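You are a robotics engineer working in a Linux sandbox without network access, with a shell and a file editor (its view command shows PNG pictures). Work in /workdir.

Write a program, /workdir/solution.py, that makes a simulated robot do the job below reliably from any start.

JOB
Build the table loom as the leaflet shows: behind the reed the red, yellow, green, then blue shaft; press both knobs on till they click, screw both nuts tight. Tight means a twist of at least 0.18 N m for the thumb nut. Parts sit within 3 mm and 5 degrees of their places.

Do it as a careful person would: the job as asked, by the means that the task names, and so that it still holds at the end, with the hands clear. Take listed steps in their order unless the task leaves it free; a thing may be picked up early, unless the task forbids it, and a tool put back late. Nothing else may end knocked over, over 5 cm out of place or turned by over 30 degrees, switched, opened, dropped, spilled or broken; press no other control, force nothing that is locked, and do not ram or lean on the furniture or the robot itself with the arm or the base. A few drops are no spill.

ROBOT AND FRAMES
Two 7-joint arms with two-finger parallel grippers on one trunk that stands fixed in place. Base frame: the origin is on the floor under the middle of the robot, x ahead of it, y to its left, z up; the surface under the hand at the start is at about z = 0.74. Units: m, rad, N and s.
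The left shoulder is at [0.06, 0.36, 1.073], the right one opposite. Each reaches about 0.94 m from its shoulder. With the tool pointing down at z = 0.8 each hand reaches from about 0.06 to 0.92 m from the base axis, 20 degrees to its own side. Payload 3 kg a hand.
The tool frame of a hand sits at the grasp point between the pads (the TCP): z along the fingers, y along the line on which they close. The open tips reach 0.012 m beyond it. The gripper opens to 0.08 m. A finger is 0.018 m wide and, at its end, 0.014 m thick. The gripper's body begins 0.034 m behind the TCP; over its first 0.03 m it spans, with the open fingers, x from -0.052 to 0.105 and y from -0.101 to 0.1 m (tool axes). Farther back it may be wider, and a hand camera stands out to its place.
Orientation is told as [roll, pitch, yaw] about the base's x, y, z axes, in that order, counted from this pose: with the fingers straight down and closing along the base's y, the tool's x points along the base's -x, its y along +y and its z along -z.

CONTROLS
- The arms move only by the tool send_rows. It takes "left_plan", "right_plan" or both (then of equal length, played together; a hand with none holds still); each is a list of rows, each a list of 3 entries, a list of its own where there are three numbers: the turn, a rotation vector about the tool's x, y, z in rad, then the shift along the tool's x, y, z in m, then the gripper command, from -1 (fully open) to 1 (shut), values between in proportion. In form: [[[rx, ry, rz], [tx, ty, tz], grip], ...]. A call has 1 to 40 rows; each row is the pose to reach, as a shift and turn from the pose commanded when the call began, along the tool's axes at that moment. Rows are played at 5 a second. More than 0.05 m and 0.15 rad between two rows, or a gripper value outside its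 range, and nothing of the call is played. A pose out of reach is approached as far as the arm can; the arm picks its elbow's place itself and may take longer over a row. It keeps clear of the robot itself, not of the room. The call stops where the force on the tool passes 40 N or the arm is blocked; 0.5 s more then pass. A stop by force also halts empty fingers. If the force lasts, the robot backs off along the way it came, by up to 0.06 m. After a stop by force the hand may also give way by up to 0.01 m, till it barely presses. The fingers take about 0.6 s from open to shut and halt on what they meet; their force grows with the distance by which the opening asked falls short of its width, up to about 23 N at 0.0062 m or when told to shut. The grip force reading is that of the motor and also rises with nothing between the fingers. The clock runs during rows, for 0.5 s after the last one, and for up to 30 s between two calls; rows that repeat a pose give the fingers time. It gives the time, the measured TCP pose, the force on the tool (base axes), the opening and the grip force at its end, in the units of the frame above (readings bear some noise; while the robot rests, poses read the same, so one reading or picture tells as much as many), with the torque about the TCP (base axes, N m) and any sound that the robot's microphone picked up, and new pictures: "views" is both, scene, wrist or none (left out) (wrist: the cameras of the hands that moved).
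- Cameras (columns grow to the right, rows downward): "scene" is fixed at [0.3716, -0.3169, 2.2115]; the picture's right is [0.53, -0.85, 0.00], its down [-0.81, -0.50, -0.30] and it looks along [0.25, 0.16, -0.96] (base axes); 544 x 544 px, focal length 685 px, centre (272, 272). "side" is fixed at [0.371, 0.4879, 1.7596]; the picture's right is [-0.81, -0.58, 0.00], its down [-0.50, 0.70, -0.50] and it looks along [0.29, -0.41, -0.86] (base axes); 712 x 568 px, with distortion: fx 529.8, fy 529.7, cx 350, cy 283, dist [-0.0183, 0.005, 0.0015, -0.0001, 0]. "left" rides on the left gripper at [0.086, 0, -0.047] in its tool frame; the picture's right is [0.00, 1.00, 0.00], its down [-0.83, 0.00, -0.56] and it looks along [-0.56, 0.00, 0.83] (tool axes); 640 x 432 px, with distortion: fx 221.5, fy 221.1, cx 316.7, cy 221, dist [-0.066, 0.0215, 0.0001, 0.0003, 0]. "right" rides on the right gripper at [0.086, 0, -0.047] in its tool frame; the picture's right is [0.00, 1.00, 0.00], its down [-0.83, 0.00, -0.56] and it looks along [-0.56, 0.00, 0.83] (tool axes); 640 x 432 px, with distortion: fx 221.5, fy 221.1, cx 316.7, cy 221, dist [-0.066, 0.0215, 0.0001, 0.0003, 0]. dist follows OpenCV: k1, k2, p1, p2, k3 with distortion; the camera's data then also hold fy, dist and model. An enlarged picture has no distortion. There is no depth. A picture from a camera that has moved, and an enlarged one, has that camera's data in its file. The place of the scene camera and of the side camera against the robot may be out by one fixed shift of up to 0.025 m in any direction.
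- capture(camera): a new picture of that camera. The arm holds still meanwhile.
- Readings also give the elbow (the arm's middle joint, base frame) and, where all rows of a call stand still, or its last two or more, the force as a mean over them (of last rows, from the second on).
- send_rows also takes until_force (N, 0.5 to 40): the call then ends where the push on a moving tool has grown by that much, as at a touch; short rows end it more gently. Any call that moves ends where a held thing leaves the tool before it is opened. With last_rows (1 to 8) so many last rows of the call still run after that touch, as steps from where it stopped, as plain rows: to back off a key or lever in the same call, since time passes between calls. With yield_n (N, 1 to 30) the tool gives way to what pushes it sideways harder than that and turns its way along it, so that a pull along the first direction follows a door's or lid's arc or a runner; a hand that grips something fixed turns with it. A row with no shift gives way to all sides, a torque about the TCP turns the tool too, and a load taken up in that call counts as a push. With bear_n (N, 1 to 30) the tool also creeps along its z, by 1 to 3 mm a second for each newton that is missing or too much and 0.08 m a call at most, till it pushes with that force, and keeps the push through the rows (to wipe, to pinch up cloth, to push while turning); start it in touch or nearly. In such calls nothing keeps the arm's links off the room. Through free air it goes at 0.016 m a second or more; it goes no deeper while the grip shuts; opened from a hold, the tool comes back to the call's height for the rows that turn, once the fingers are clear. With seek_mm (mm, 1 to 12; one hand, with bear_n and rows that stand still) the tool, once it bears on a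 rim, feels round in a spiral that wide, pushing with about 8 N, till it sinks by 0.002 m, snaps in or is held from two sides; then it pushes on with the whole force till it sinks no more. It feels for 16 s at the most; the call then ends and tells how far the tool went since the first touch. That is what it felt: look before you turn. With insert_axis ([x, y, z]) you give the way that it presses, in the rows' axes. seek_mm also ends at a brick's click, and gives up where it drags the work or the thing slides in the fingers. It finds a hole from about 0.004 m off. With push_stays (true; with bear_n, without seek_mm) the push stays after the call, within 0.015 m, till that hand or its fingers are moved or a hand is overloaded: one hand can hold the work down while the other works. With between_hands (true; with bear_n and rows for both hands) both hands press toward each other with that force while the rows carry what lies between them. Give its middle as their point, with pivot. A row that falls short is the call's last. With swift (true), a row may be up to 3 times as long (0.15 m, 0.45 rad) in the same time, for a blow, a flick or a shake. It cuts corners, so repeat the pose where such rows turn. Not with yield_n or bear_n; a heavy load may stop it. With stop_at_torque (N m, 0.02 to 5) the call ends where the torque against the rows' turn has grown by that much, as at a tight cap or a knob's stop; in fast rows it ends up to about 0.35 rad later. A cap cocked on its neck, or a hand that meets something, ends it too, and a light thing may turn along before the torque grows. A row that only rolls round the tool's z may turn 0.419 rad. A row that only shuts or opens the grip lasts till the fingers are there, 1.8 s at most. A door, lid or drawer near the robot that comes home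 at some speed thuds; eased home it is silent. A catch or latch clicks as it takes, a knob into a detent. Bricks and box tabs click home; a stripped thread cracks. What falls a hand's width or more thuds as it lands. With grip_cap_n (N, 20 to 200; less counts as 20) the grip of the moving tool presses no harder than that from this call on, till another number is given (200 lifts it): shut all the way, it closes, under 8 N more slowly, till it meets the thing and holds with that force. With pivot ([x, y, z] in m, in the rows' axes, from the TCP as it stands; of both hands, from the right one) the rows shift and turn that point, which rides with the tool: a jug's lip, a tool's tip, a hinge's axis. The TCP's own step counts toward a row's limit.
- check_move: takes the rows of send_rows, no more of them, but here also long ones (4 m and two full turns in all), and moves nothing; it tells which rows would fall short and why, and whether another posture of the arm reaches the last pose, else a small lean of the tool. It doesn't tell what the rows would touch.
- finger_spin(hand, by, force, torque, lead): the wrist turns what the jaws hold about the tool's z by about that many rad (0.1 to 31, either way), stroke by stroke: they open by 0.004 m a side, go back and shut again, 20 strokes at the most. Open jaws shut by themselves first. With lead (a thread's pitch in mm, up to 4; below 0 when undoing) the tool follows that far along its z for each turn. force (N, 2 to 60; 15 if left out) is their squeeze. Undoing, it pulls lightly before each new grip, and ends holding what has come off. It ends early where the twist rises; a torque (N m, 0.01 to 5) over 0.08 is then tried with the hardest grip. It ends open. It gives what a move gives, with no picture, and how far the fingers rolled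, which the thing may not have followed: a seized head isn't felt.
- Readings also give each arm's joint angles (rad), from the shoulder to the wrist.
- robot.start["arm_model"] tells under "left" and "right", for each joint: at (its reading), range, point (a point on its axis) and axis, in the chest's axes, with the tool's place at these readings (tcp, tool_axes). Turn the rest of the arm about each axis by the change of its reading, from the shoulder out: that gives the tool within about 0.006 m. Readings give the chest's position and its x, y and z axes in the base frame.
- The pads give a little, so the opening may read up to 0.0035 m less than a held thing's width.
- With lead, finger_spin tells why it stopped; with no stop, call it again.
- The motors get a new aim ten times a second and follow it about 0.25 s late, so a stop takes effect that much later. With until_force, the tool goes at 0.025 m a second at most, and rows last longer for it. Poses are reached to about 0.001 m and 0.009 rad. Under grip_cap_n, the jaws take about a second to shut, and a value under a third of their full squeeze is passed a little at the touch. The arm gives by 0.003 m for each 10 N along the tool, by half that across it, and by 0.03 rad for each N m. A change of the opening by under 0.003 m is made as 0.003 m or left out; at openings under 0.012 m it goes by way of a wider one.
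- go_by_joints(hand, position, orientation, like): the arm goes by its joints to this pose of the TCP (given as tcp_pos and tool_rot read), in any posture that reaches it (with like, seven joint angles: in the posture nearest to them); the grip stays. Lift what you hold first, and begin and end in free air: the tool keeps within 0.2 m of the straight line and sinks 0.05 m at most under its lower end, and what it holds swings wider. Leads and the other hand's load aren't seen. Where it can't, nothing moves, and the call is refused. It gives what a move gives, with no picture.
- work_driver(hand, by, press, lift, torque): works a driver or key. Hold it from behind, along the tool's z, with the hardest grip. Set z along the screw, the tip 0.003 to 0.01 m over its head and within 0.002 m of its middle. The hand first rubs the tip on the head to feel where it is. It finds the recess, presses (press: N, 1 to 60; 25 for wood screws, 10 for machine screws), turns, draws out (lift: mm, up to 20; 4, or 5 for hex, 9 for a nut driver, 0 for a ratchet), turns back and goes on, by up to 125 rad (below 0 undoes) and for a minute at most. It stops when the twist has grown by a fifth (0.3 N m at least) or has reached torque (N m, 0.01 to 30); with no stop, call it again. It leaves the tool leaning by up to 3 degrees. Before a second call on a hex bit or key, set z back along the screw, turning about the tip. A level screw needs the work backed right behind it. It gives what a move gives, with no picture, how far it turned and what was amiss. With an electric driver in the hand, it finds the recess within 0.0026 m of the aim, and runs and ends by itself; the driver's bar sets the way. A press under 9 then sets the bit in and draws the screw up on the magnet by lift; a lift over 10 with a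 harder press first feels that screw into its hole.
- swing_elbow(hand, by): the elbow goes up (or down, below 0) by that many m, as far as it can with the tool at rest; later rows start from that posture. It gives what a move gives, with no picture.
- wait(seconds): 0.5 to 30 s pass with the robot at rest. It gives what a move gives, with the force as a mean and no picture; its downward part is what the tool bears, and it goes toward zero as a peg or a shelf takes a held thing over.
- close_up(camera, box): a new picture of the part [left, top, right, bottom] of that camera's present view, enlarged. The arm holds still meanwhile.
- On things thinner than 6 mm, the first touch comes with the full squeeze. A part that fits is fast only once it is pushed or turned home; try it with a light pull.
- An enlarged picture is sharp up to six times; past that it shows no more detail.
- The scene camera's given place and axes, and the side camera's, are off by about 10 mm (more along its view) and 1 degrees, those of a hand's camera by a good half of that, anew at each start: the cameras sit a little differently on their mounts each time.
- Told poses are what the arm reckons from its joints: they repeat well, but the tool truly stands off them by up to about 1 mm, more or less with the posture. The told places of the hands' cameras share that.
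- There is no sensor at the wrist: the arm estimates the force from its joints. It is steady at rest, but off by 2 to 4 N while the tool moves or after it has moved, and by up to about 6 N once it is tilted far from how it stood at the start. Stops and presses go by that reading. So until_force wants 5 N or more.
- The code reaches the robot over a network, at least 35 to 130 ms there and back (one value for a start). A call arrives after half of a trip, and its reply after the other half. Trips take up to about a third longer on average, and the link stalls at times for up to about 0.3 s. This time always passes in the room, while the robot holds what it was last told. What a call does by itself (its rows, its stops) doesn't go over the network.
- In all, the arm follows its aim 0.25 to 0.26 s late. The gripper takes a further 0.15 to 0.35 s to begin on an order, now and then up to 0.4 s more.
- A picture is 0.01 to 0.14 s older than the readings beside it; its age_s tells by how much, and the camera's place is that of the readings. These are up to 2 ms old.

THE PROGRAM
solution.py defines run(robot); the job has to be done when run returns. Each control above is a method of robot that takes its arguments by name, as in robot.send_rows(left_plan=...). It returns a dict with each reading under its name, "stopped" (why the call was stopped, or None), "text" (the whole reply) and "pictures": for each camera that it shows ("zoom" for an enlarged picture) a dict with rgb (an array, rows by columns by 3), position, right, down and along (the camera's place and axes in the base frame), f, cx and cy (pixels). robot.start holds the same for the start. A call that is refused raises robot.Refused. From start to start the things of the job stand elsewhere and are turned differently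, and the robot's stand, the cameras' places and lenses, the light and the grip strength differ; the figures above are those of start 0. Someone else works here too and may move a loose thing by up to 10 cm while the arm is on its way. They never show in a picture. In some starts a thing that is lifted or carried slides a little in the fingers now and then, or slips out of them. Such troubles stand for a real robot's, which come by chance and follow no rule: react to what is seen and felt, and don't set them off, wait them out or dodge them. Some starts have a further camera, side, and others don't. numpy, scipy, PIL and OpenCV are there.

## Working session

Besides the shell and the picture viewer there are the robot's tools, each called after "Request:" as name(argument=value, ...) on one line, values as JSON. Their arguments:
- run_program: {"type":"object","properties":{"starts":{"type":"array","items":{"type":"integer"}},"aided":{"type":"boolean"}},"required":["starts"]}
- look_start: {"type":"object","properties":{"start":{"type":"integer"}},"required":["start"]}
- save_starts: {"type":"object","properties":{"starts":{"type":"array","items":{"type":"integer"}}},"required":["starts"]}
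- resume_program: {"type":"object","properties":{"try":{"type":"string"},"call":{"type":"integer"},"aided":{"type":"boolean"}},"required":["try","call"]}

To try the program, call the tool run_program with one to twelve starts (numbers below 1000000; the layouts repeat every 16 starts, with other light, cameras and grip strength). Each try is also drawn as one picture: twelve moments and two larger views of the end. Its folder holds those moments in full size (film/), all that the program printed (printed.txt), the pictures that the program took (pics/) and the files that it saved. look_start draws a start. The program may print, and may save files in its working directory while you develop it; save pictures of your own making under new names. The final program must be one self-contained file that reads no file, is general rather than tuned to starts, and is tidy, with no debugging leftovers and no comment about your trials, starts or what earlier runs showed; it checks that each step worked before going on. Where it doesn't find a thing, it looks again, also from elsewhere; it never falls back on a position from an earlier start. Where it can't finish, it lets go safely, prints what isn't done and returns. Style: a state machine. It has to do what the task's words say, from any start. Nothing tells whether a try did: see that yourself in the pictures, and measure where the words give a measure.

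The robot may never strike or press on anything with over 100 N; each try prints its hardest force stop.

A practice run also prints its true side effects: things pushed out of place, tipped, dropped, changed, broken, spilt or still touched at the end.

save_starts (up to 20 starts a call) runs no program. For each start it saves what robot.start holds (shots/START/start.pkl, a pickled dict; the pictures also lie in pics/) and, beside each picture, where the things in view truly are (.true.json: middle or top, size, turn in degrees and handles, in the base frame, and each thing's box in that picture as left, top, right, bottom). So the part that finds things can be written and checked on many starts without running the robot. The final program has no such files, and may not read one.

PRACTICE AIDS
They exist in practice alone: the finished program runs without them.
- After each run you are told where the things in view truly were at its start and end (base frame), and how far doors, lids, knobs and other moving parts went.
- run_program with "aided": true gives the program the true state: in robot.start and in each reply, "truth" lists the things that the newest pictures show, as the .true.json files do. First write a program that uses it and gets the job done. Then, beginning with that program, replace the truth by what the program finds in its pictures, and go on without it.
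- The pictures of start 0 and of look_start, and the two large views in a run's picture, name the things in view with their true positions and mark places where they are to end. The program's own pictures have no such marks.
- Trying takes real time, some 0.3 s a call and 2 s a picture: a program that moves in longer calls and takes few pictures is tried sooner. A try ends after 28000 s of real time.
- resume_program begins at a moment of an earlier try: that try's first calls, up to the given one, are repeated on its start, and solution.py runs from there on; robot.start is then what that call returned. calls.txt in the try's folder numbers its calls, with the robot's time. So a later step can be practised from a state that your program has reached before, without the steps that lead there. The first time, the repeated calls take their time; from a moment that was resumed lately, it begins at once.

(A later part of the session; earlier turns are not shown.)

```bash
cd /workdir && cat src/30_view.py src/35_find.py
```

```text
# ---------------------------------------------------------------- fitting solids to pictures

NARROWING = (0.0015, 0.0008, 0.0004, 0.0003)


class View:
    """An enlarged, undistorted picture with the pose of its camera."""

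    def __init__(self, picture, mount=None):
        self.rgb = np.asarray(picture["rgb"], np.float32)
        self.tone = cv2.GaussianBlur(np.sqrt(self.rgb + 8), (0, 0), 0.7)
        self.focal = float(picture["f"])
        self.centre = np.array([picture["cx"], picture["cy"]], float) - 0.5
        self.size = np.array(self.rgb.shape[1::-1])
        axes = np.array([picture["right"], picture["down"], picture["along"]], float).T
        self.told = shift(*picture["position"])
        self.told[:3, :3] = Rotation.from_matrix(axes).as_matrix()
        self.pose = self.told if mount is None else self.told @ mount
        self.own, self.load = [], []
        self.white = np.zeros(3)

    def pixel(self, seen):
        """Where points, given in the camera's frame, fall in the picture."""
        return seen[..., :2] / np.maximum(seen[..., 2:], 1e-3) * self.focal + self.centre

    def project(self, points):
        return self.pixel(apply(inverse(self.pose), points))

    def shows(self, pixels, margin=2):
        return np.all((pixels > margin) & (pixels < self.size - 1 - margin), -1)

    def sample(self, image, pixels):
        return cv2.remap(image, pixels.astype(np.float32), None, cv2.INTER_LINEAR, borderMode=cv2.BORDER_REPLICATE)

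    def hidden(self, points, others):
        """Which points are covered by the hands, by what they hold or by other solids."""
        return screened(self.pose[:3, 3], points, list(others) + self.own + self.load)


class Sight:
    """The visible edges of one solid in one view, and the contrast across each of them."""

    def __init__(self, view, shape, pose, reach, others=()):
        self.view = view
        local = inverse(view.pose) @ pose
        eye = inverse(local)[:3, 3]
        points, tangents = shape.outline(eye)
        seen = apply(local, points)
        pixels = view.pixel(seen)
        run = view.pixel(apply(local, points + 0.001 * tangents)) - pixels
        scale = view.focal / np.maximum(seen[:, 2], 1e-3)
        good = (seen[:, 2] > 0.02) & view.shows(pixels, 4) & (np.linalg.norm(run, axis=1) > 0.00004 * scale)
        good[good] = ~shape.hides(eye, points[good])
        good[good] = ~view.hidden(apply(pose, points[good]), others)
        self.points, self.tangents, self.scale = points[good], tangents[good], scale[good]
        run = unit(run[good])
        self.normals = run[:, ::-1] * [1, -1]
        self.start = np.sum(pixels[good] * self.normals, 1)
        self.count = int(good.sum())
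        self.target, self.weight = self.start.copy(), np.zeros(self.count)
        if self.count:
            self.half = int(np.clip(reach * np.percentile(self.scale, 90), 3, 90)) + 2
            steps = np.arange(-self.half - 1, self.half + 2)
            line = pixels[good][:, None] + steps[:, None] * self.normals[:, None]
            tone = sum(view.sample(view.tone, line + k * run[:, None]) for k in (-1.5, 0, 1.5)) / 3
            self.slope = np.linalg.norm(tone[:, 2:] - tone[:, :-2], axis=2) * view.shows(line[:, 1:-1])
            rim = np.pad(self.slope, ((0, 0), (1, 1)), constant_values=np.inf)
            self.peaks = (self.slope >= rim[:, 2:]) & (self.slope > rim[:, :-2])
            self.strength = np.clip((self.slope - 0.15) / (self.slope + 0.5), 0, 1)

    def across(self, local):
        return np.sum(self.view.pixel(apply(local, self.points)) * self.normals, 1)

    def choose(self, local, width):
        """Takes for each edge point the clearest step in tone within about width of where it is expected."""
        if not self.count:
            return
        expected = self.across(local) - self.start + self.half
        spread = np.maximum(width * self.scale, 1.0)[:, None]
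        near = np.exp(-0.5 * ((np.arange(2 * self.half + 1) - expected[:, None]) / spread) ** 2)
        merit = self.strength * self.peaks * near
        rows, best = np.arange(self.count), np.clip(merit.argmax(1), 1, 2 * self.half - 1)
        before, top, after = (self.slope[rows, best + k] for k in (-1, 0, 1))
        fine = np.clip(0.5 * (before - after) / np.minimum(before - 2 * top + after, -1e-6), -0.5, 0.5)
        self.target = self.start + best + fine - self.half
        self.weight = self.strength[rows, best] * (merit[rows, best] > 0.02)

    def misses(self, local):
        """How far each edge point lies from its step, in units of the expected scatter."""
        return (self.across(local) - self.target) / np.hypot(0.4, 0.00015 * self.scale)

    def agreement(self, local):
        return (self.weight > 0.1) & (np.abs(self.misses(local)) < 2.5)


def agreed_share(sights, place, numbers):
    """The share of edge points that lie on a step in tone; the edges of each direction and end count alike."""
    agreed, counts = np.zeros((2, 6))
    for k, sight in enumerate(sights):
        if sight.count:
            axis = np.abs(sight.tangents).argmax(1)
            group = 2 * axis + (axis > 0) * (sight.points[:, 0] > 0)
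            agreed += np.bincount(group, sight.agreement(place(numbers, k)), 6)
            counts += np.bincount(group, minlength=6)
    return float(np.sum(agreed / (counts + 4)) / max(np.sum(counts / (counts + 4)), 1.5))


def solve(sights, place, spread, start=None, widths=NARROWING):
    """Robust least squares. place(numbers, k) is the solid's pose in the camera of sight k.

    spread tells how far each number is expected from zero. A width of None keeps the chosen steps.
    Returns the numbers and their standard errors.
    """
    spread = np.asarray(spread, float)
    free = np.flatnonzero(spread)
    numbers = np.zeros(len(spread)) if start is None else np.array(start, float)
    errors = spread.copy()
    used = [k for k, sight in enumerate(sights) if sight.count]
    if not used:
        return numbers, errors

    def misses(trial):
        return np.concatenate([sights[k].misses(place(trial, k)) for k in used])

    for width in widths:
        if width:
            for k in used:
                sights[k].choose(place(numbers, k), width)
        weight = np.concatenate([sights[k].weight for k in used])
        limit = max(1.5, (width or 0.003) / 0.0004)
        now = misses(numbers)
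        slopes = np.stack([(misses(numbers + 1e-6 * np.eye(len(spread))[j]) - now) / 1e-6 for j in free], 1)
        step = np.zeros(len(free))
        for _ in range(5):
            trust = 0.1 * weight / (1 + ((now + slopes @ step) / limit) ** 2) ** 2
            normal = (slopes.T * trust) @ slopes + np.diag(spread[free] ** -2.0)
            step = -np.linalg.solve(normal, (slopes.T * trust) @ now + numbers[free] / spread[free] ** 2)
        numbers[free] += step
        errors[free] = np.sqrt(np.diag(np.linalg.inv(normal)))
    return numbers, errors


def scan(sights, place, ranges):
    """Tries a grid of numbers (ranges: the values of each) and returns those under which the edges fit best."""
    grid = np.array(list(itertools.product(*ranges)), float)
    score = np.zeros(len(grid))
    for k, sight in enumerate(sights):
        if not sight.count:
            continue
        some = slice(None, None, 1 + sight.count // 350)
        zero = sight.across(place(np.zeros(len(ranges)), k))
        slopes = np.stack([(sight.across(place(1e-5 * e, k)) - zero) / 1e-5 for e in np.eye(len(ranges))])
        blur = max(0.8, 0.0005 * np.median(sight.scale))
        merit = (sight.strength * sight.peaks)[some].astype(np.float32)
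        merit = np.minimum(cv2.GaussianBlur(merit, (0, 1), blur) * blur * 2.5, 0.8)
        merit[:, [0, -1]] = 0
        index = (grid @ slopes[:, some] + (zero - sight.start)[some] + sight.half + 0.5).astype(np.int32)
        score += merit[np.arange(len(merit)), np.clip(index, 0, 2 * sight.half)].sum(1) * some.step
    return grid[score.argmax()]


def settle(views, shape, pose, spread, others=(), pivot=(0, 0, 0)):
    """Fits a solid that may have shifted and turned about pivot by as much as spread tells, axis by axis.

    Returns its pose and how well its edges agree.
    """
    there, back = pose @ shift(*pivot), inverse(shift(*pivot))
    seen_from = [inverse(view.pose) @ there for view in views]

    def place(numbers, k):
        return seen_from[k] @ twist(numbers) @ back

    extent = np.abs(shape.corners - pivot).max(0)
    spans = spread * np.r_[1, 1, 1, np.maximum(np.roll(extent, 1), np.roll(extent, 2))]
    steps = np.where((spans >= np.sort(spans)[-3]) & (spans > 0.0012), np.minimum(np.ceil(spans / 0.0007), 8), 0)
    ranges = [np.arange(-count, count + 1) * most / max(count, 1) for count, most in zip(steps, spread)]
    numbers = scan([Sight(view, shape, pose, 1.8 * spans.max(), others) for view in views], place, ranges)
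    sights = [Sight(view, shape, there @ twist(numbers) @ back, 0.004, others) for view in views]
    numbers, _ = solve(sights, place, spread, numbers, np.minimum(NARROWING, max(spread[:3])))
    return there @ twist(numbers) @ back, agreed_share(sights, place, numbers)


def standing(shape, play):
    """The spread of a solid that stands on the table within play of where it is expected."""
    lever = np.abs(shape.bounds[:, :2]).max()
    return np.array([play, play, 0.001, 0.002, 0.002, min(0.05, 0.7 * play / lever) * (lever > 0.02)])


def calibrate(views, shape, mount, pose):
    """Refines how a hand's camera sits on its mount, from several views of one solid. Returns mount, pose, merit."""
    sights = []
    for view in views:
        view.pose = view.told @ mount
        local = inverse(view.pose) @ pose

        def alone(numbers, _):
            return local @ twist(numbers)

        across, rise, yaws = np.arange(-18, 18.1, 1.2) * MM, np.arange(-12, 13, 3) * MM, np.arange(-3, 4) * 0.5 * DEG
        numbers = scan([Sight(view, shape, pose, 0.03)], alone, [across, across, rise, [0], [0], yaws])
        for _ in range(2):
            sight = Sight(view, shape, pose @ twist(numbers), 0.005)
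            numbers, _ = solve([sight], alone, [0.01] * 3 + [0.02] * 3, numbers, (0.003, 0.002, 0.001, 0.0005))
        sights.append(sight)

    def place(numbers, k):
        return inverse(views[k].pose @ twist(numbers[:6])) @ pose @ twist(numbers[6:])

    spread = [0.006] * 3 + [0.01] * 3 + [0.01, 0.01, 0.0005, 0.0005, 0.0005, 0.02]
    numbers, _ = solve(sights, place, spread, widths=(None, None, None, 0.001, 0.0005, 0.0003))
    worst = min(sight.agreement(place(numbers, k)).mean() if sight.count else 0 for k, sight in enumerate(sights))
    return mount @ twist(numbers[:6]), pose @ twist(numbers[6:]), worst


# ---------------------------------------------------------------- finding the parts

TABLE_Z = 0.74
FARTHEST = 1.0
GRAIN = 0.002
# Colours as warmth, greenness and lightness against the table top, with their scatter.
PAINTS = {
    "table": ((0.0, 0.0, -0.05), (0.10, 0.05, 0.30)),
    "pine": ((0.68, 0.07, 0.43), (0.30, 0.10, 0.27)),
    "cherry": ((1.08, -0.01, 0.10), (0.25, 0.10, 0.27)),
    "walnut": ((0.88, -0.03, -0.16), (0.25, 0.10, 0.27)),
    "cream": ((0.37, 0.02, 0.60), (0.15, 0.08, 0.22)),
    "black": ((0.26, -0.02, -0.30), (0.07, 0.05, 0.40)),
    "brass": ((1.05, 0.20, 0.15), (0.40, 0.11, 0.50)),
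    "red": ((1.20, -0.40, -0.15), (0.35, 0.15, 0.35)),
    "yellow": ((1.25, 0.36, 0.30), (0.35, 0.12, 0.35)),
    "green": ((0.30, 0.40, -0.13), (0.25, 0.15, 0.35)),
    "blue": ((-0.55, -0.16, -0.10), (0.20, 0.10, 0.35)),
}


class Kind:
    """A sort of part: its solid, its colour, and the face (in mm) that it shows from above."""

    def __init__(self, shape, paint, face, rest=0, count=1, flips=False):
        self.shape, self.paint, self.count, self.flips = SHAPES[shape], paint, count, flips
        self.form = shape
        self.rest = TABLE_Z + rest * MM
        length, width, self.height = np.array(face) * MM
        self.round = length == width
        if self.round:
            angle = np.linspace(0, 2 * np.pi, 20, endpoint=False)
            self.normals = np.c_[np.cos(angle), np.sin(angle)]
            self.rim, self.weights = self.normals * length / 2, np.full(20, 1.5 / 20)
            self.inside, self.beyond = self.rim * 0.68, self.rim + self.normals * 0.009
        else:
            sides = [(x * length, s * width / 2) for s in (-1, 1) for x in np.linspace(-0.47, 0.47, 14)]
            ends = [(s * length / 2, y * width) for s in (-1, 1) for y in (-0.25, 0, 0.25)]
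            self.rim, self.normals = np.array(sides + ends), np.array([(0, 1)] * 28 + [(1, 0)] * 6)
            self.weights = np.array([1 / 28] * 28 + [0.5 / 6] * 6)
            aside = max(0.2 * width, width / 2 - 0.045)
            self.inside = np.array([(x * length, s * aside) for x in np.linspace(-0.46, 0.46, 12) for s in (-1, 1)])
            self.beyond = np.array([(s * (length / 2 + 0.008), 0) for s in (-1, 1)])
        self.margin = np.abs(self.rim).max() * 1.5 + 0.012


SHAFT_ORDER = ("red", "yellow", "green", "blue")
KINDS = {
    "base": Kind("base", "walnut", (270, 324, 26), flips=True),
    "side": Kind("side", "pine", (300, 16, 100), count=2),
    "post": Kind("post", "pine", (106, 22, 166), count=2, flips=True),
    "reed": Kind("reed", "pine", (170, 8, 135), rest=5),
    **{paint + " shaft": Kind("shaft", paint, (166, 6, 105), rest=5) for paint in SHAFT_ORDER},
    "cloth roller": Kind("roller", "blue", (140, 31, 0), rest=21, flips=True),
    "warp roller": Kind("roller", "cream", (140, 31, 0), rest=21, flips=True),
    "beam": Kind("beam", "cherry", (268, 16, 26), count=2),
    "castle top": Kind("top", "cherry", (212, 44, 16)),
    "reed cap": Kind("cap", "cherry", (190, 22, 24)),
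    "knob": Kind("knob", "black", (33, 33, 23), count=2),
    "nut": Kind("nut", "brass", (25.4, 25.4, 16), count=2),
}


def colours(rgb):
    log = np.log(rgb + 6)
    return np.stack([log[..., 0] - log[..., 2], log[..., 1] - (log[..., 0] + log[..., 2]) / 2, log.mean(-1)], -1)


def likeness(view, paint, rgb):
    middle, scatter = np.array(PAINTS[paint])
    return np.exp(-0.5 * np.sum(((colours(rgb) - view.white - middle) / scatter) ** 2, -1))


def plan_view(view, image, bounds, z, grain=GRAIN):
    """The picture laid on a level plane; rows run along x and columns along y. Also tells what is covered."""
    xs, ys = (np.arange(low, high, grain) for low, high in np.transpose(bounds))
    pixels = view.project(np.stack(np.meshgrid(xs, ys, [z], indexing="ij"), -1)[:, :, 0])
    return view.sample(image, np.clip(pixels, -9, 9999)), view.shows(pixels)


def bare(views, bounds, z, grain=GRAIN):
    """Where some picture looks through the level z onto the bare table."""
    maps = []
    for view in views:
        table = cv2.erode((likeness(view, "table", view.tone ** 2 - 8) > 0.3).astype(np.uint8), np.ones((5, 5)))
        table, covered = plan_view(view, table, bounds, z, grain)
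        maps.append((table > 0) & covered)
    return np.any(maps, 0)


def propose(view, kind, wide, room, most=4):
    """Upright poses at which the picture shows something like the kind's top face, within the room of a map."""
    tone, covered = plan_view(view, view.tone, wide, kind.rest + kind.height)
    paint = np.minimum(1.6 * likeness(view, kind.paint, tone ** 2 - 8), 1) * covered * room - 0.5 * ~room
    tone = cv2.GaussianBlur(tone, (0, 0), 0.6)
    slopes = np.stack(np.gradient(tone, axis=(0, 1)), -1) * covered[..., None, None]
    seeds = cv2.dilate((paint > 0.3).astype(np.uint8), np.ones((7, 7) if kind.round else (1, 1)))
    rim = int(kind.margin / GRAIN)
    seeds = np.argwhere(seeds[rim:-rim, rim:-rim]) + rim
    if not len(seeds):
        return []
    yaws = np.zeros(1) if kind.round else np.arange(0, np.pi, min(0.06, 0.003 / np.abs(kind.rim).max()))
    turns = np.array([[np.cos(yaws), np.sin(yaws)], [-np.sin(yaws), np.cos(yaws)]]).transpose(2, 0, 1)
    columns = paint.shape[1]

    def offsets(points):
        return np.rint(points @ turns / GRAIN).astype(int) @ [columns, 1]

    spots, paint = seeds @ [columns, 1], paint.ravel().astype(np.float32)
    rough = sum(paint[spots[:, None] + column] for column in offsets(kind.inside[::3]).T).ravel()
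    keep = np.argpartition(-rough, min(len(rough) - 1, 30000))[:30000]
    spot, yaw = spots[keep // len(yaws), None], keep % len(yaws)
    step = slopes.reshape(-1, 3, 2)[spot + offsets(kind.rim)[yaw]]
    step = np.linalg.norm(np.einsum("npcd,npd->npc", step, (kind.normals @ turns)[yaw]), axis=2)
    score = paint[spot + offsets(kind.inside)[yaw]].mean(1) - 0.5 * paint[spot + offsets(kind.beyond)[yaw]].clip(0).mean(1)
    score = score + step / (step + 0.5) @ kind.weights
    places = wide[0] + seeds[keep // len(yaws)] * GRAIN
    found = []
    while len(found) < most and score.max() > 0.6:
        best = score.argmax()
        found.append((score[best], upright(*places[best], kind.rest, yaws[yaw[best]])))
        score[np.linalg.norm(places - places[best], axis=1) < 0.012] = 0
    return found


def tinted(view, paint):
    """The view with no other steps in tone than those at the border of a paint."""
    mask = copy.copy(view)
    mask.tone = np.dstack([2 * np.minimum(5 * likeness(view, paint, view.tone ** 2 - 8), 1)] * 3).astype(np.float32)
    return mask


def spots(view, kind, pose, flat, others):
    """The colours that a view shows at points on the level of a part's top face; covered ones are left out."""
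    points = apply(pose, np.c_[flat, np.full(len(flat), kind.height)])
    pixels = view.project(points)
    seen = view.shows(pixels) & ~view.hidden(points, others)
    return view.sample(view.rgb, pixels[None])[0, seen]


def painted(view, kind, pose, others=()):
    """How much of a part's top face is in view at pose, and how well that has its colour and ends where it should."""
    inside = spots(view, kind, pose, kind.inside, others)
    if not len(inside):
        return 0.0, 0.0
    match = np.minimum(5 * likeness(view, kind.paint, inside), 1).mean()
    if kind.round:
        beyond = spots(view, kind, pose, kind.beyond, list(others) + [(kind.shape, pose)])
        contrast = np.linalg.norm(colours(beyond) - np.median(colours(inside), 0), axis=1)
        match *= (np.minimum(contrast / 0.25, 1) ** 2).mean() if len(beyond) else 0.5
    if kind.form == "roller":
        long_end = spots(view, kind, pose, [(0.132, y) for y in np.linspace(-0.008, 0.008, 17)], others)
        match *= np.clip(np.ptp(colours(long_end)[:, 2]) / 0.5, 0.6, 1) if len(long_end) else 0.8
    return len(inside) / len(kind.inside), match


def locate(views, kind, pose, others=(), play=0.005):
    """Fits a part, by its coloured piece first if it has one. Returns its pose and a merit from 0 to 1."""
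    shares = []
    if kind.form in MARKS:
        mark = MARKS[kind.form]
        pose, agreed = settle([tinted(view, kind.paint) for view in views], mark, pose, standing(mark, play), others)
        play, shares = min(play, 0.002), [agreed]
    pose, agreed = settle(views, kind.shape, pose, standing(kind.shape, play), others)
    return pose, np.mean(shares + [agreed]) * max(painted(view, kind, pose, others) for view in views)[1]


def weigh(views, kind, pose, others):
    """Fits a proposal in the two views that show it best. Returns its merit, from 0 to 1, and its pose."""
    def worth(view):
        sight_line = pose[:3, 3] - view.pose[:3, 3]
        return painted(view, kind, pose, others)[0] ** 2 * view.focal * -sight_line[2] / (sight_line @ sight_line)

    worths = np.array([worth(view) for view in views])
    chosen = [views[k] for k in np.argsort(-worths)[:2] if worths[k] > 0.4 * worths.max()]
    best = 0.0, pose
    for flip in (0, np.pi)[:1 + kind.flips]:
        fits = [locate([view], kind, pose @ turn(z=flip), others, 0.008) for view in chosen]
        merits = [merit * min(1, 0.4 + painted(view, kind, at, others)[0]) for view, (at, merit) in zip(chosen, fits)]
        if merits and np.mean(merits) > best[0]:
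            best = np.mean(merits), fits[int(np.argmax(merits))][0]
    return best


def footprint(shape, pose, origin, grain=GRAIN):
    """The outline of a solid from above, in the cells of a plan view."""
    return cv2.convexHull(np.rint((apply(pose, shape.corners)[:, 1::-1] - origin[::-1]) / grain).astype(np.int32))


def candidates(views, kind, bounds, others=()):
    """All likely poses of a kind with their merits, best first."""
    wide = np.array(bounds) + [[-kind.margin], [kind.margin]]
    levels = {"post": (0.05, 0.5, 0.95), "side": (0.1, 0.6)}.get(kind.form, (0.95,))
    room = np.ones(plan_view(views[0], views[0].tone, wide, 0)[1].shape, np.uint8)
    for level in levels:
        room[bare(views, wide, kind.rest + level * kind.height)] = 0
    for shape, pose in others:
        if shape is not STANDS.get(kind.form):
            cv2.fillConvexPoly(room, footprint(shape, pose, wide[0]), 0)
    proposals = sorted((p for view in views for p in propose(view, kind, wide, room > 0)), key=lambda p: -p[0])
    tried = []
    for _, pose in proposals:
        if len(tried) < 3 + 2 * kind.count and all(apart(pose, known)[0] > 0.008 for known in tried):
            tried.append(pose)
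    return sorted((weigh(views, kind, pose, others) for pose in tried), key=lambda c: -c[0])


def rough_place(views, kind, bounds):
    """Where the views on the whole put a large part, however their cameras sit; None if they show none."""
    wide = np.array(bounds) + [[-kind.margin], [kind.margin]]
    room = np.ones(plan_view(views[0], views[0].tone, wide, 0)[1].shape, bool)
    found = sorted((p for view in views for p in propose(view, kind, wide, room, 1)), key=lambda p: -p[0])
    if not found:
        return None
    best = found[0][1]
    alike = np.array([(*pose[:2, 3], wrap(yaw_of(pose) - yaw_of(best), np.pi)) for _, pose in found])
    x, y, yaw = alike[np.all(np.abs(alike - alike[0]) < (0.03, 0.03, 0.06), 1)].mean(0)
    return upright(x, y, kind.rest, yaw_of(best) + yaw)


def table_white(view):
    """The colour of the table top, which is the bluest large thing under the camera."""
    below = view.pose[:2, 3]
    rgb, covered = plan_view(view, view.rgb, [below + (0.03, -0.45), below + (0.45, 0.45)], TABLE_Z, 0.01)
    found = colours(rgb[covered])
    return np.median(found[found[:, 0] < np.percentile(found[:, 0], 40)], 0)


def table_bounds(views):
    """The near and far corner of the table top, as far as the hands can work on it."""
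    area, grain = np.array([(0.2, -1.3), (FARTHEST, 1.3)]), 0.004
    top = cv2.morphologyEx(bare(views, area, TABLE_Z, grain).astype(np.uint8), cv2.MORPH_OPEN, np.ones((3, 3)))
    _, labels, sizes, _ = cv2.connectedComponentsWithStats(cv2.dilate(top, np.ones((9, 9))))
    top = (top > 0) & (labels == 1 + sizes[1:, cv2.CC_STAT_AREA].argmax())
    front = int(np.median(top.argmax(0)[top.any(0)]))
    strip = np.flatnonzero(top[front:front + 25].mean(0) > 0.4)
    return area[0] + grain * np.array([(front, strip[0]), (np.flatnonzero(top.any(1))[-1], strip[-1])])
```

```bash
cd /workdir && cat src/40_arm.py src/50_bench.py
```

```text
# ---------------------------------------------------------------- the arms

FINGERS_DOWN = np.diag([-1.0, 1.0, -1.0, 1.0])
FULL_OPEN = 0.08
SHUT = 0.0
WRIST_BACK, WRIST_ASIDE, WRIST_REACH, WRIST_FOLDED = 0.207, 0.088, 0.715, 0.225
UPPER_ARM, FOREARM = 0.327, 0.393
FINGER = [(18, 13.5, (-6, 12)), (19, 17, (-11, -6)), (20, 21, (-18, -11)), (22, 26, (-34, -18))]
HAND_BODY = [
    block(40, 202, (-107, -34)), block((-52, 0), 36, (-85, -45)), block((72, 112), 30, (-86, -49)),
    block((0, 90), 20, (-110, -70)), block(96, 96, (-170, -107)), block(130, 130, (-270, -150))]


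class Setback(Exception):
    """A step did not work out; the state machine may try it again."""


def finger_boxes(opening):
    gap = opening / 2 / MM
    return [block(wide, (s * gap, s * (gap + thick)), span) for s in (-1, 1) for wide, thick, span in FINGER]


def hand_boxes(opening):
    return np.array(finger_boxes(opening) + HAND_BODY)


def tool_at(point, yaw=0.0, tilt=0.0):
    """Fingers down, turned by yaw; a positive tilt leans them towards the camera's side."""
    return upright(*point, yaw) @ FINGERS_DOWN @ turn(y=tilt)


class Arm:
    """One arm with its gripper and camera."""

    def __init__(self, robot, name):
        self.robot, self.name = robot, name
        self.sign = 1 if name == "left" else -1
        start = robot.start
        self.shoulder = np.array(start["chest position"]) + start["arm_model"][name]["point"][1]
        self.told = ""
        self.read(start)
        self.aim = self.pose
        self.opening = FULL_OPEN
        picture = start["pictures"][name]
        self.frame = np.array(picture["rgb"].shape[1::-1], float)
        self.optics = picture["f"], np.array([picture["cx"], picture["cy"]]), picture.get("dist", (0, 0))
        self.lens = inverse(self.pose) @ View(picture).told
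        self.mount, self.white = np.eye(4), np.zeros(3)
        self.home = tool_at((0.36, 0.5 * self.sign, 1.1))
        self.load, self.held, self.other = None, None, None
        self.shunned, self.watching = [], False

    def read(self, reply):
        name = self.name
        self.pose = shift(*reply[name + "_tcp_pos"])
        self.pose[:3, :3] = Rotation.from_euler("xyz", reply[name + "_tool_rot"]).as_matrix()
        self.pose = self.pose @ FINGERS_DOWN
        self.force = np.array(reply[name + "_ft_force"])
        self.torque = np.array(reply[name + "_wrist_torque"])
        self.width, self.joints = reply[name + "_gripper_width"], reply[name + "_joint angles"]
        self.told += reply["text"]
        return reply

    @property
    def point(self):
        return self.pose[:3, 3]

    @property
    def bereft(self):
        """Whether the fingers have lost their load."""
        return bool(self.load) and self.width < 0.5 * self.load.grasp.width

    def slack(self, pose):
        """How far a tool pose lies inside the arm's reach."""
        span = pose[:3, 3] - WRIST_BACK * pose[:3, 2] - self.shoulder
        along = span @ pose[:3, 2]
        return WRIST_REACH - np.hypot(np.sqrt(span @ span - along ** 2) - WRIST_ASIDE, along)

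    def limb(self, pose):
        """Boxes round the wrist and the forearm, with the elbow up, and the pose of their frame."""
        x, y, _ = apply(inverse(pose), self.shoulder)
        frame = pose @ turn(z=np.arctan2(y, x))
        wrist = np.array([WRIST_ASIDE, 0, -WRIST_BACK])
        span = self.shoulder - apply(frame, wrist)
        length, ahead = np.linalg.norm(span), unit(span)
        along = min(FOREARM, (length ** 2 + FOREARM ** 2 - UPPER_ARM ** 2) / (2 * length))
        to_elbow = along * ahead + np.sqrt(FOREARM ** 2 - along ** 2) * unit(UP - ahead * ahead[2])
        middles = wrist + np.outer([0, 0.25, 0.5], to_elbow @ frame[:3, :3])
        return middles[:, None] + block(100, 150, 100), frame

    def bulk(self, pose):
        """The hand at a pose, with wrist and forearm, as placed solids."""
        boxes, frame = self.limb(pose)
        return [(Solid(hand_boxes(self.width)), pose), (Solid(boxes), frame)]

    def drawn_in(self, pose, spare=0.0):
        """The first pose, on the way from this one to the shoulder, that is in reach with so much to spare."""
        inward = unit((self.shoulder - pose[:3, 3]) * (1 - UP))
        for _ in range(8):
            pose = shift(*inward * max(0.0, spare - self.slack(pose))) @ pose
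        return pose

    def winding(self, pose):
        """How far the last joint stands from the middle of its range, and the yaw unwound to suit."""
        span = pose[:3, 3] - WRIST_BACK * pose[:3, 2] - self.shoulder
        middle = np.arctan2(span[1], span[0]) - self.sign * 45 * DEG
        wound = wrap(np.arctan2(-pose[0, 1] - pose[1, 0], pose[1, 1] - pose[0, 0]) - middle)
        return wound, middle + wound

    def between(self, a, b, step=0.04, swing=0.13):
        """Poses on the straight way from a to b, which yaw the way round that the wrist allows."""
        yaws = [self.winding(pose)[1] for pose in (a, b)]
        if apart(a, b)[1] < 30 * DEG:
            yaws[1] = yaws[0] + wrap(yaws[1] - yaws[0])
        leans = [turn(z=-yaw) @ pose for yaw, pose in zip(yaws, (a, b))]
        angle = np.hypot(yaws[1] - yaws[0], apart(*leans)[1])
        count = max(1, int(np.ceil(max(apart(a, b)[0] / step, angle / swing))))
        poses = []
        for share in np.arange(1, count + 1) / count:
            pose = turn(z=yaws[0] + share * (yaws[1] - yaws[0])) @ blend(*leans, share)
            pose[:3, 3] = a[:3, 3] + share * (b[:3, 3] - a[:3, 3])
            poses.append(pose)
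        return poses

    def through(self, start, goals, **pace):
        return [pose for a, b in zip([start] + list(goals), goals) for pose in self.between(a, b, **pace)]

    def plan(self, poses):
        steps = [untwist(inverse(self.aim) @ pose) for pose in poses]
        grip = float(np.clip(1 - 2 * self.opening / FULL_OPEN, -1, 1))
        return {self.name + "_plan": [[s[3:].tolist(), s[:3].tolist(), grip] for s in steps]}

    def play(self, poses, **options):
        """Sends poses as rows, counted from the last aim. Returns why the arm stopped, or None."""
        while poses:
            count = 1
            while count < min(40, len(poses)) and apart(self.aim, poses[count])[1] < 2.7:
                count += 1
            reply = self.read(self.robot.send_rows(**self.plan(poses[:count]), **options))
            self.other.read(reply)
            self.aim, poses = self.pose if reply["stopped"] else poses[count - 1], poses[count:]
            if self.bereft:
                raise Setback(f"the {self.load.name} has slipped out of the fingers")
            if "limit" in (reply["stopped"] or ""):
                raise Setback(f"the {self.name} hand has run into something")
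            if reply["stopped"]:
                return reply["stopped"]
        return None

    def go(self, *goals, step=0.04, **options):
        """Moves through free air, taking out the error that the last move left."""
        self.aim, goal = self.pose, goals[-1]
        way = [self.drawn_in(pose) for pose in self.through(self.pose, goals, step=step)[:-1]]
        stopped = self.play(self.through(self.pose, way + [goal, goal], step=0.049, swing=0.145), **options)
        if not stopped and 0.002 < apart(self.pose, goal)[0] < 0.03:
            self.aim = self.pose
            stopped = self.play(self.through(self.pose, [goal, goal]), **options)
        return stopped

    def centre(self, point, goal):
        """Shifts the tool until a point that rides with it lies on the z axis of goal, as nearly as the arm steps."""
        for _ in range(4):
            off = apply(inverse(goal) @ self.pose, point)[:2]
            if np.abs(off).max() < 0.0005:
                return
            self.play([shift(*goal[:3, :2] @ (-off * (np.abs(off) > 0.0003))) @ self.aim])

    def close_in(self, goal, force=10):
        """Goes the last way to a pose slowly. Returns why it stopped short, or None."""
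        return self.play(self.between(self.aim, goal, step=0.005) + [goal], until_force=force)

    def jaws(self, opening, **options):
        self.opening = opening
        self.play([self.aim] * 2, **options)

    def spin(self, angle, pitch, torque):
        """Turns what lies between the fingers. Returns how far they rolled and whether the twist stopped them."""
        reply = self.read(self.robot.finger_spin(hand=self.name, by=angle, lead=pitch / MM, torque=torque))
        self.aim, self.opening = self.pose, self.width
        return reply["fingers rolled"], "twist" in (reply["stopped"] or "")

    def unwind(self):
        """Goes home by the joints, into the posture that the arm had at the start."""
        angles = Rotation.from_matrix((self.home @ FINGERS_DOWN)[:3, :3]).as_euler("xyz")
        self.read(self.robot.go_by_joints(hand=self.name, position=self.home[:3, 3].tolist(), orientation=angles.tolist(),
                                          like=self.robot.start[self.name + "_joint angles"]))
        self.aim = self.pose

    def look(self, points, most=5.0):
        """An enlarged picture that holds the points as far as the camera sees them."""
        focal, centre, bend = self.optics
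        seen = apply(inverse(self.pose @ self.lens @ self.mount), np.asarray(points))
        rays = np.clip(seen[:, :2] / np.maximum(seen[:, 2:], 0.01), -1.6, 1.6)
        square = np.sum(rays ** 2, 1, keepdims=True)
        pixels = rays * (1 + bend[0] * square + bend[1] * square ** 2) * focal + centre
        low, high = np.clip([pixels.min(0) - 8, pixels.max(0) + 8], 0, self.frame)
        half = self.frame / 2 * np.clip(np.max((high - low) / self.frame), 1 / most, 1)
        middle = np.clip((low + high) / 2, half, self.frame - half)
        reply = self.robot.close_up(camera=self.name, box=np.r_[middle - half, middle + half].tolist())
        view = View(reply["pictures"]["zoom"], self.mount)
        self.pose, view.white = view.told @ inverse(self.lens), self.white
        view.own = [(Solid(finger_boxes(self.width) + HAND_BODY[:1]), self.pose)] + self.other.bulk(self.other.pose)
        view.load = [(arm.load.shape, arm.pose @ arm.held) for arm in (self, self.other) if arm.load]
        return view


# ---------------------------------------------------------------- the loom and the bench

FRAME = ("side", "beam", "post", "top")


class Seat:
    """A place in the loom, in mm in the base's frame, for a kind of part.

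    depth is the way from the first possible touch to the place; hosts name the seats that carry it.
    """

    def __init__(self, name, kind, at, depth, hosts=(), yaw=0, pitch=0, drop=0):
        self.name, self.kind, self.hosts = name, kind, hosts
        self.pose = upright(*np.array(at) * MM, yaw * DEG) @ turn(y=pitch * DEG)
        self.depth, self.drop = depth * MM, drop * MM
        self.part = None


def leaflet():
    """The steps of the leaflet in their order; the seats within one step may be filled in any order."""
    ends = (("left", -1), ("right", 1))
    sides, posts = ("left side", "right side"), ("left post", "right post")
    rollers = (("cloth", -92), ("warp", 92))
    return [
        [Seat(end + " side", "side", (113 * s, 0, 10), 16, yaw=90) for end, s in ends],
        [Seat(use + " roller", use + " roller", (0, y, 79), 36, sides) for use, y in rollers],
        [Seat(use + " knob", "knob", (123, y, 79), 19, (use + " roller",), pitch=90) for use, y in rollers],
        [Seat(end + " beam", "beam", (0, y, 94), 10, sides) for end, y in (("front", -132), ("back", 132))],
        [Seat(end + " post", "post", (87 * s, 14, 10), 16, yaw=90 * s) for end, s in ends],
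        *[[Seat(paint + " shaft", paint + " shaft", (0, 24 * k - 22, 62), 114, posts)] for k, paint in enumerate(SHAFT_ORDER)],
        [Seat("castle top", "castle top", (0, 14, 176), 28, posts)],
        [Seat(end + " nut", "nut", (91 * s, 14, 192), 12, (end + " post",), drop=6) for end, s in ends],
        [Seat("reed", "reed", (0, -58, 10), 16, drop=10.5)],
        [Seat("reed cap", "reed cap", (0, -58, 135), 10, ("reed",))],
    ]


class Part:
    """One part of the loom, loose or in its seat."""

    def __init__(self, name, pose):
        self.name, self.kind, self.pose = name, KINDS[name], pose
        self.shape, self.grasp = self.kind.shape, GRASPS[self.kind.form]
        self.seat, self.place = None, None


class Bench:
    """What is known of the table and of the things on it."""

    def __init__(self, bounds, base):
        self.bounds = bounds
        (front, right), (_, left) = bounds / MM
        self.table = Shape([block((front, 2000), (right, left), (TABLE_Z / MM - 100, TABLE_Z / MM))]), np.eye(4)
        self.base = Part("base", base)
        self.base.place = np.eye(4)
        self.parts, self.stands = [self.base], []
        self.free = np.zeros([len(np.arange(low, high, GRAIN)) for low, high in bounds.T], bool)

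    def named(self, name):
        return [part for part in self.parts if part.name == name]

    def hosts(self, seat):
        return [part for part in self.parts if part.seat and part.seat.name in seat.hosts]

    def actual(self, seat, place):
        """Where a place in the base's frame is to be found, as the hosts of its seat stand."""
        moved = [inverse(self.base.pose) @ host.pose @ inverse(host.place) for host in self.hosts(seat)]
        if len(moved) == 2:
            mouth = apply(place, seat.depth * UP)
            touch = np.array([(host.place[0, 3], *mouth[1:]) for host in self.hosts(seat)])
            off = np.array([apply(change, point) for change, point in zip(moved, touch)]) - touch
            yaw = (off[1, 1] - off[0, 1]) / (touch[1, 0] - touch[0, 0])
            moved = [shift(*mouth + off.mean(0)) @ turn(z=yaw) @ shift(*-mouth)]
        return self.base.pose @ (moved or [np.eye(4)])[0] @ place

    def frame(self):
        """The base with the fitted parts that have next to no play in it."""
        return [self.base] + [part for part in self.parts if part.seat and part.kind.form in FRAME]

    def whole(self):
        return Group([(part.shape, part.place) for part in self.frame()])

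    def unfitted(self):
        return self.solids(self.base, *(part for part in self.parts if part.seat))

    def loose(self, name):
        return [part for part in self.named(name) if not part.seat]

    def lacking(self):
        return [name for name, kind in KINDS.items() if len(self.named(name)) < kind.count]

    def solids(self, *but):
        return [(part.shape, part.pose) for part in self.parts if part not in but] + self.stands

    def room(self, *but):
        return Room(self.solids(*but) + [self.table])

    def add(self, name, pose):
        part = Part(name, pose)
        self.parts.append(part)
        stand = STANDS.get(part.kind.form)
        if stand and all(apart(pose, known)[0] > 0.02 for _, known in self.stands):
            self.stands.append((stand, pose))
        return part

    def workplace(self):
        """Where the base has yet to go: square at the table's front, beside the stands. None once it is there."""
        yaw = np.sign(yaw_of(self.base.pose)) * np.pi / 2
        beside = max(apply(pose, shape.corners)[:, 1].max() for shape, pose in self.stands)
        goal = upright(self.bounds[0, 0] + 0.095, beside + 0.19, TABLE_Z, yaw)
        distance, angle = apart(self.base.pose, goal)
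        return None if any(part.seat for part in self.parts) or (distance < 0.018 and angle < 3 * DEG) else goal

    def foreseen(self, steps, part):
        """The bench as it will be when the turn of a part has come, and the seats that are open to it."""
        later, goal = copy.copy(self), self.workplace()
        later.parts = [known if known is part else copy.copy(known) for known in self.parts]
        later.base = later.parts[0]
        later.base.pose = self.base.pose if goal is None else goal
        for step in steps:
            seats = [seat for seat in step if seat.kind == part.name]
            if seats:
                return later, seats
            for seat in step:
                for other in later.loose(seat.kind)[:1]:
                    other.pose, other.seat = later.base.pose @ seat.pose, seat

    def move_base(self, pose):
        """The base is found at pose, and with it all that is fitted."""
        change = pose @ inverse(self.base.pose)
        for part in self.parts:
            if part.seat or part is self.base:
                part.pose = change @ part.pose

    def cells(self, solids, margin=0.0):
        """The cells of the table's map that lie under solids, or under the hull of each group of them."""
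        covered = np.zeros(self.free.shape, np.uint8)
        for group in solids:
            hull = cv2.convexHull(np.vstack([footprint(shape, pose, self.bounds[0]) for shape, pose in group]))
            cv2.fillConvexPoly(covered, hull, 1)
            cv2.polylines(covered, [hull], True, 1, 1 + 2 * int(margin / GRAIN))
        return covered > 0
```

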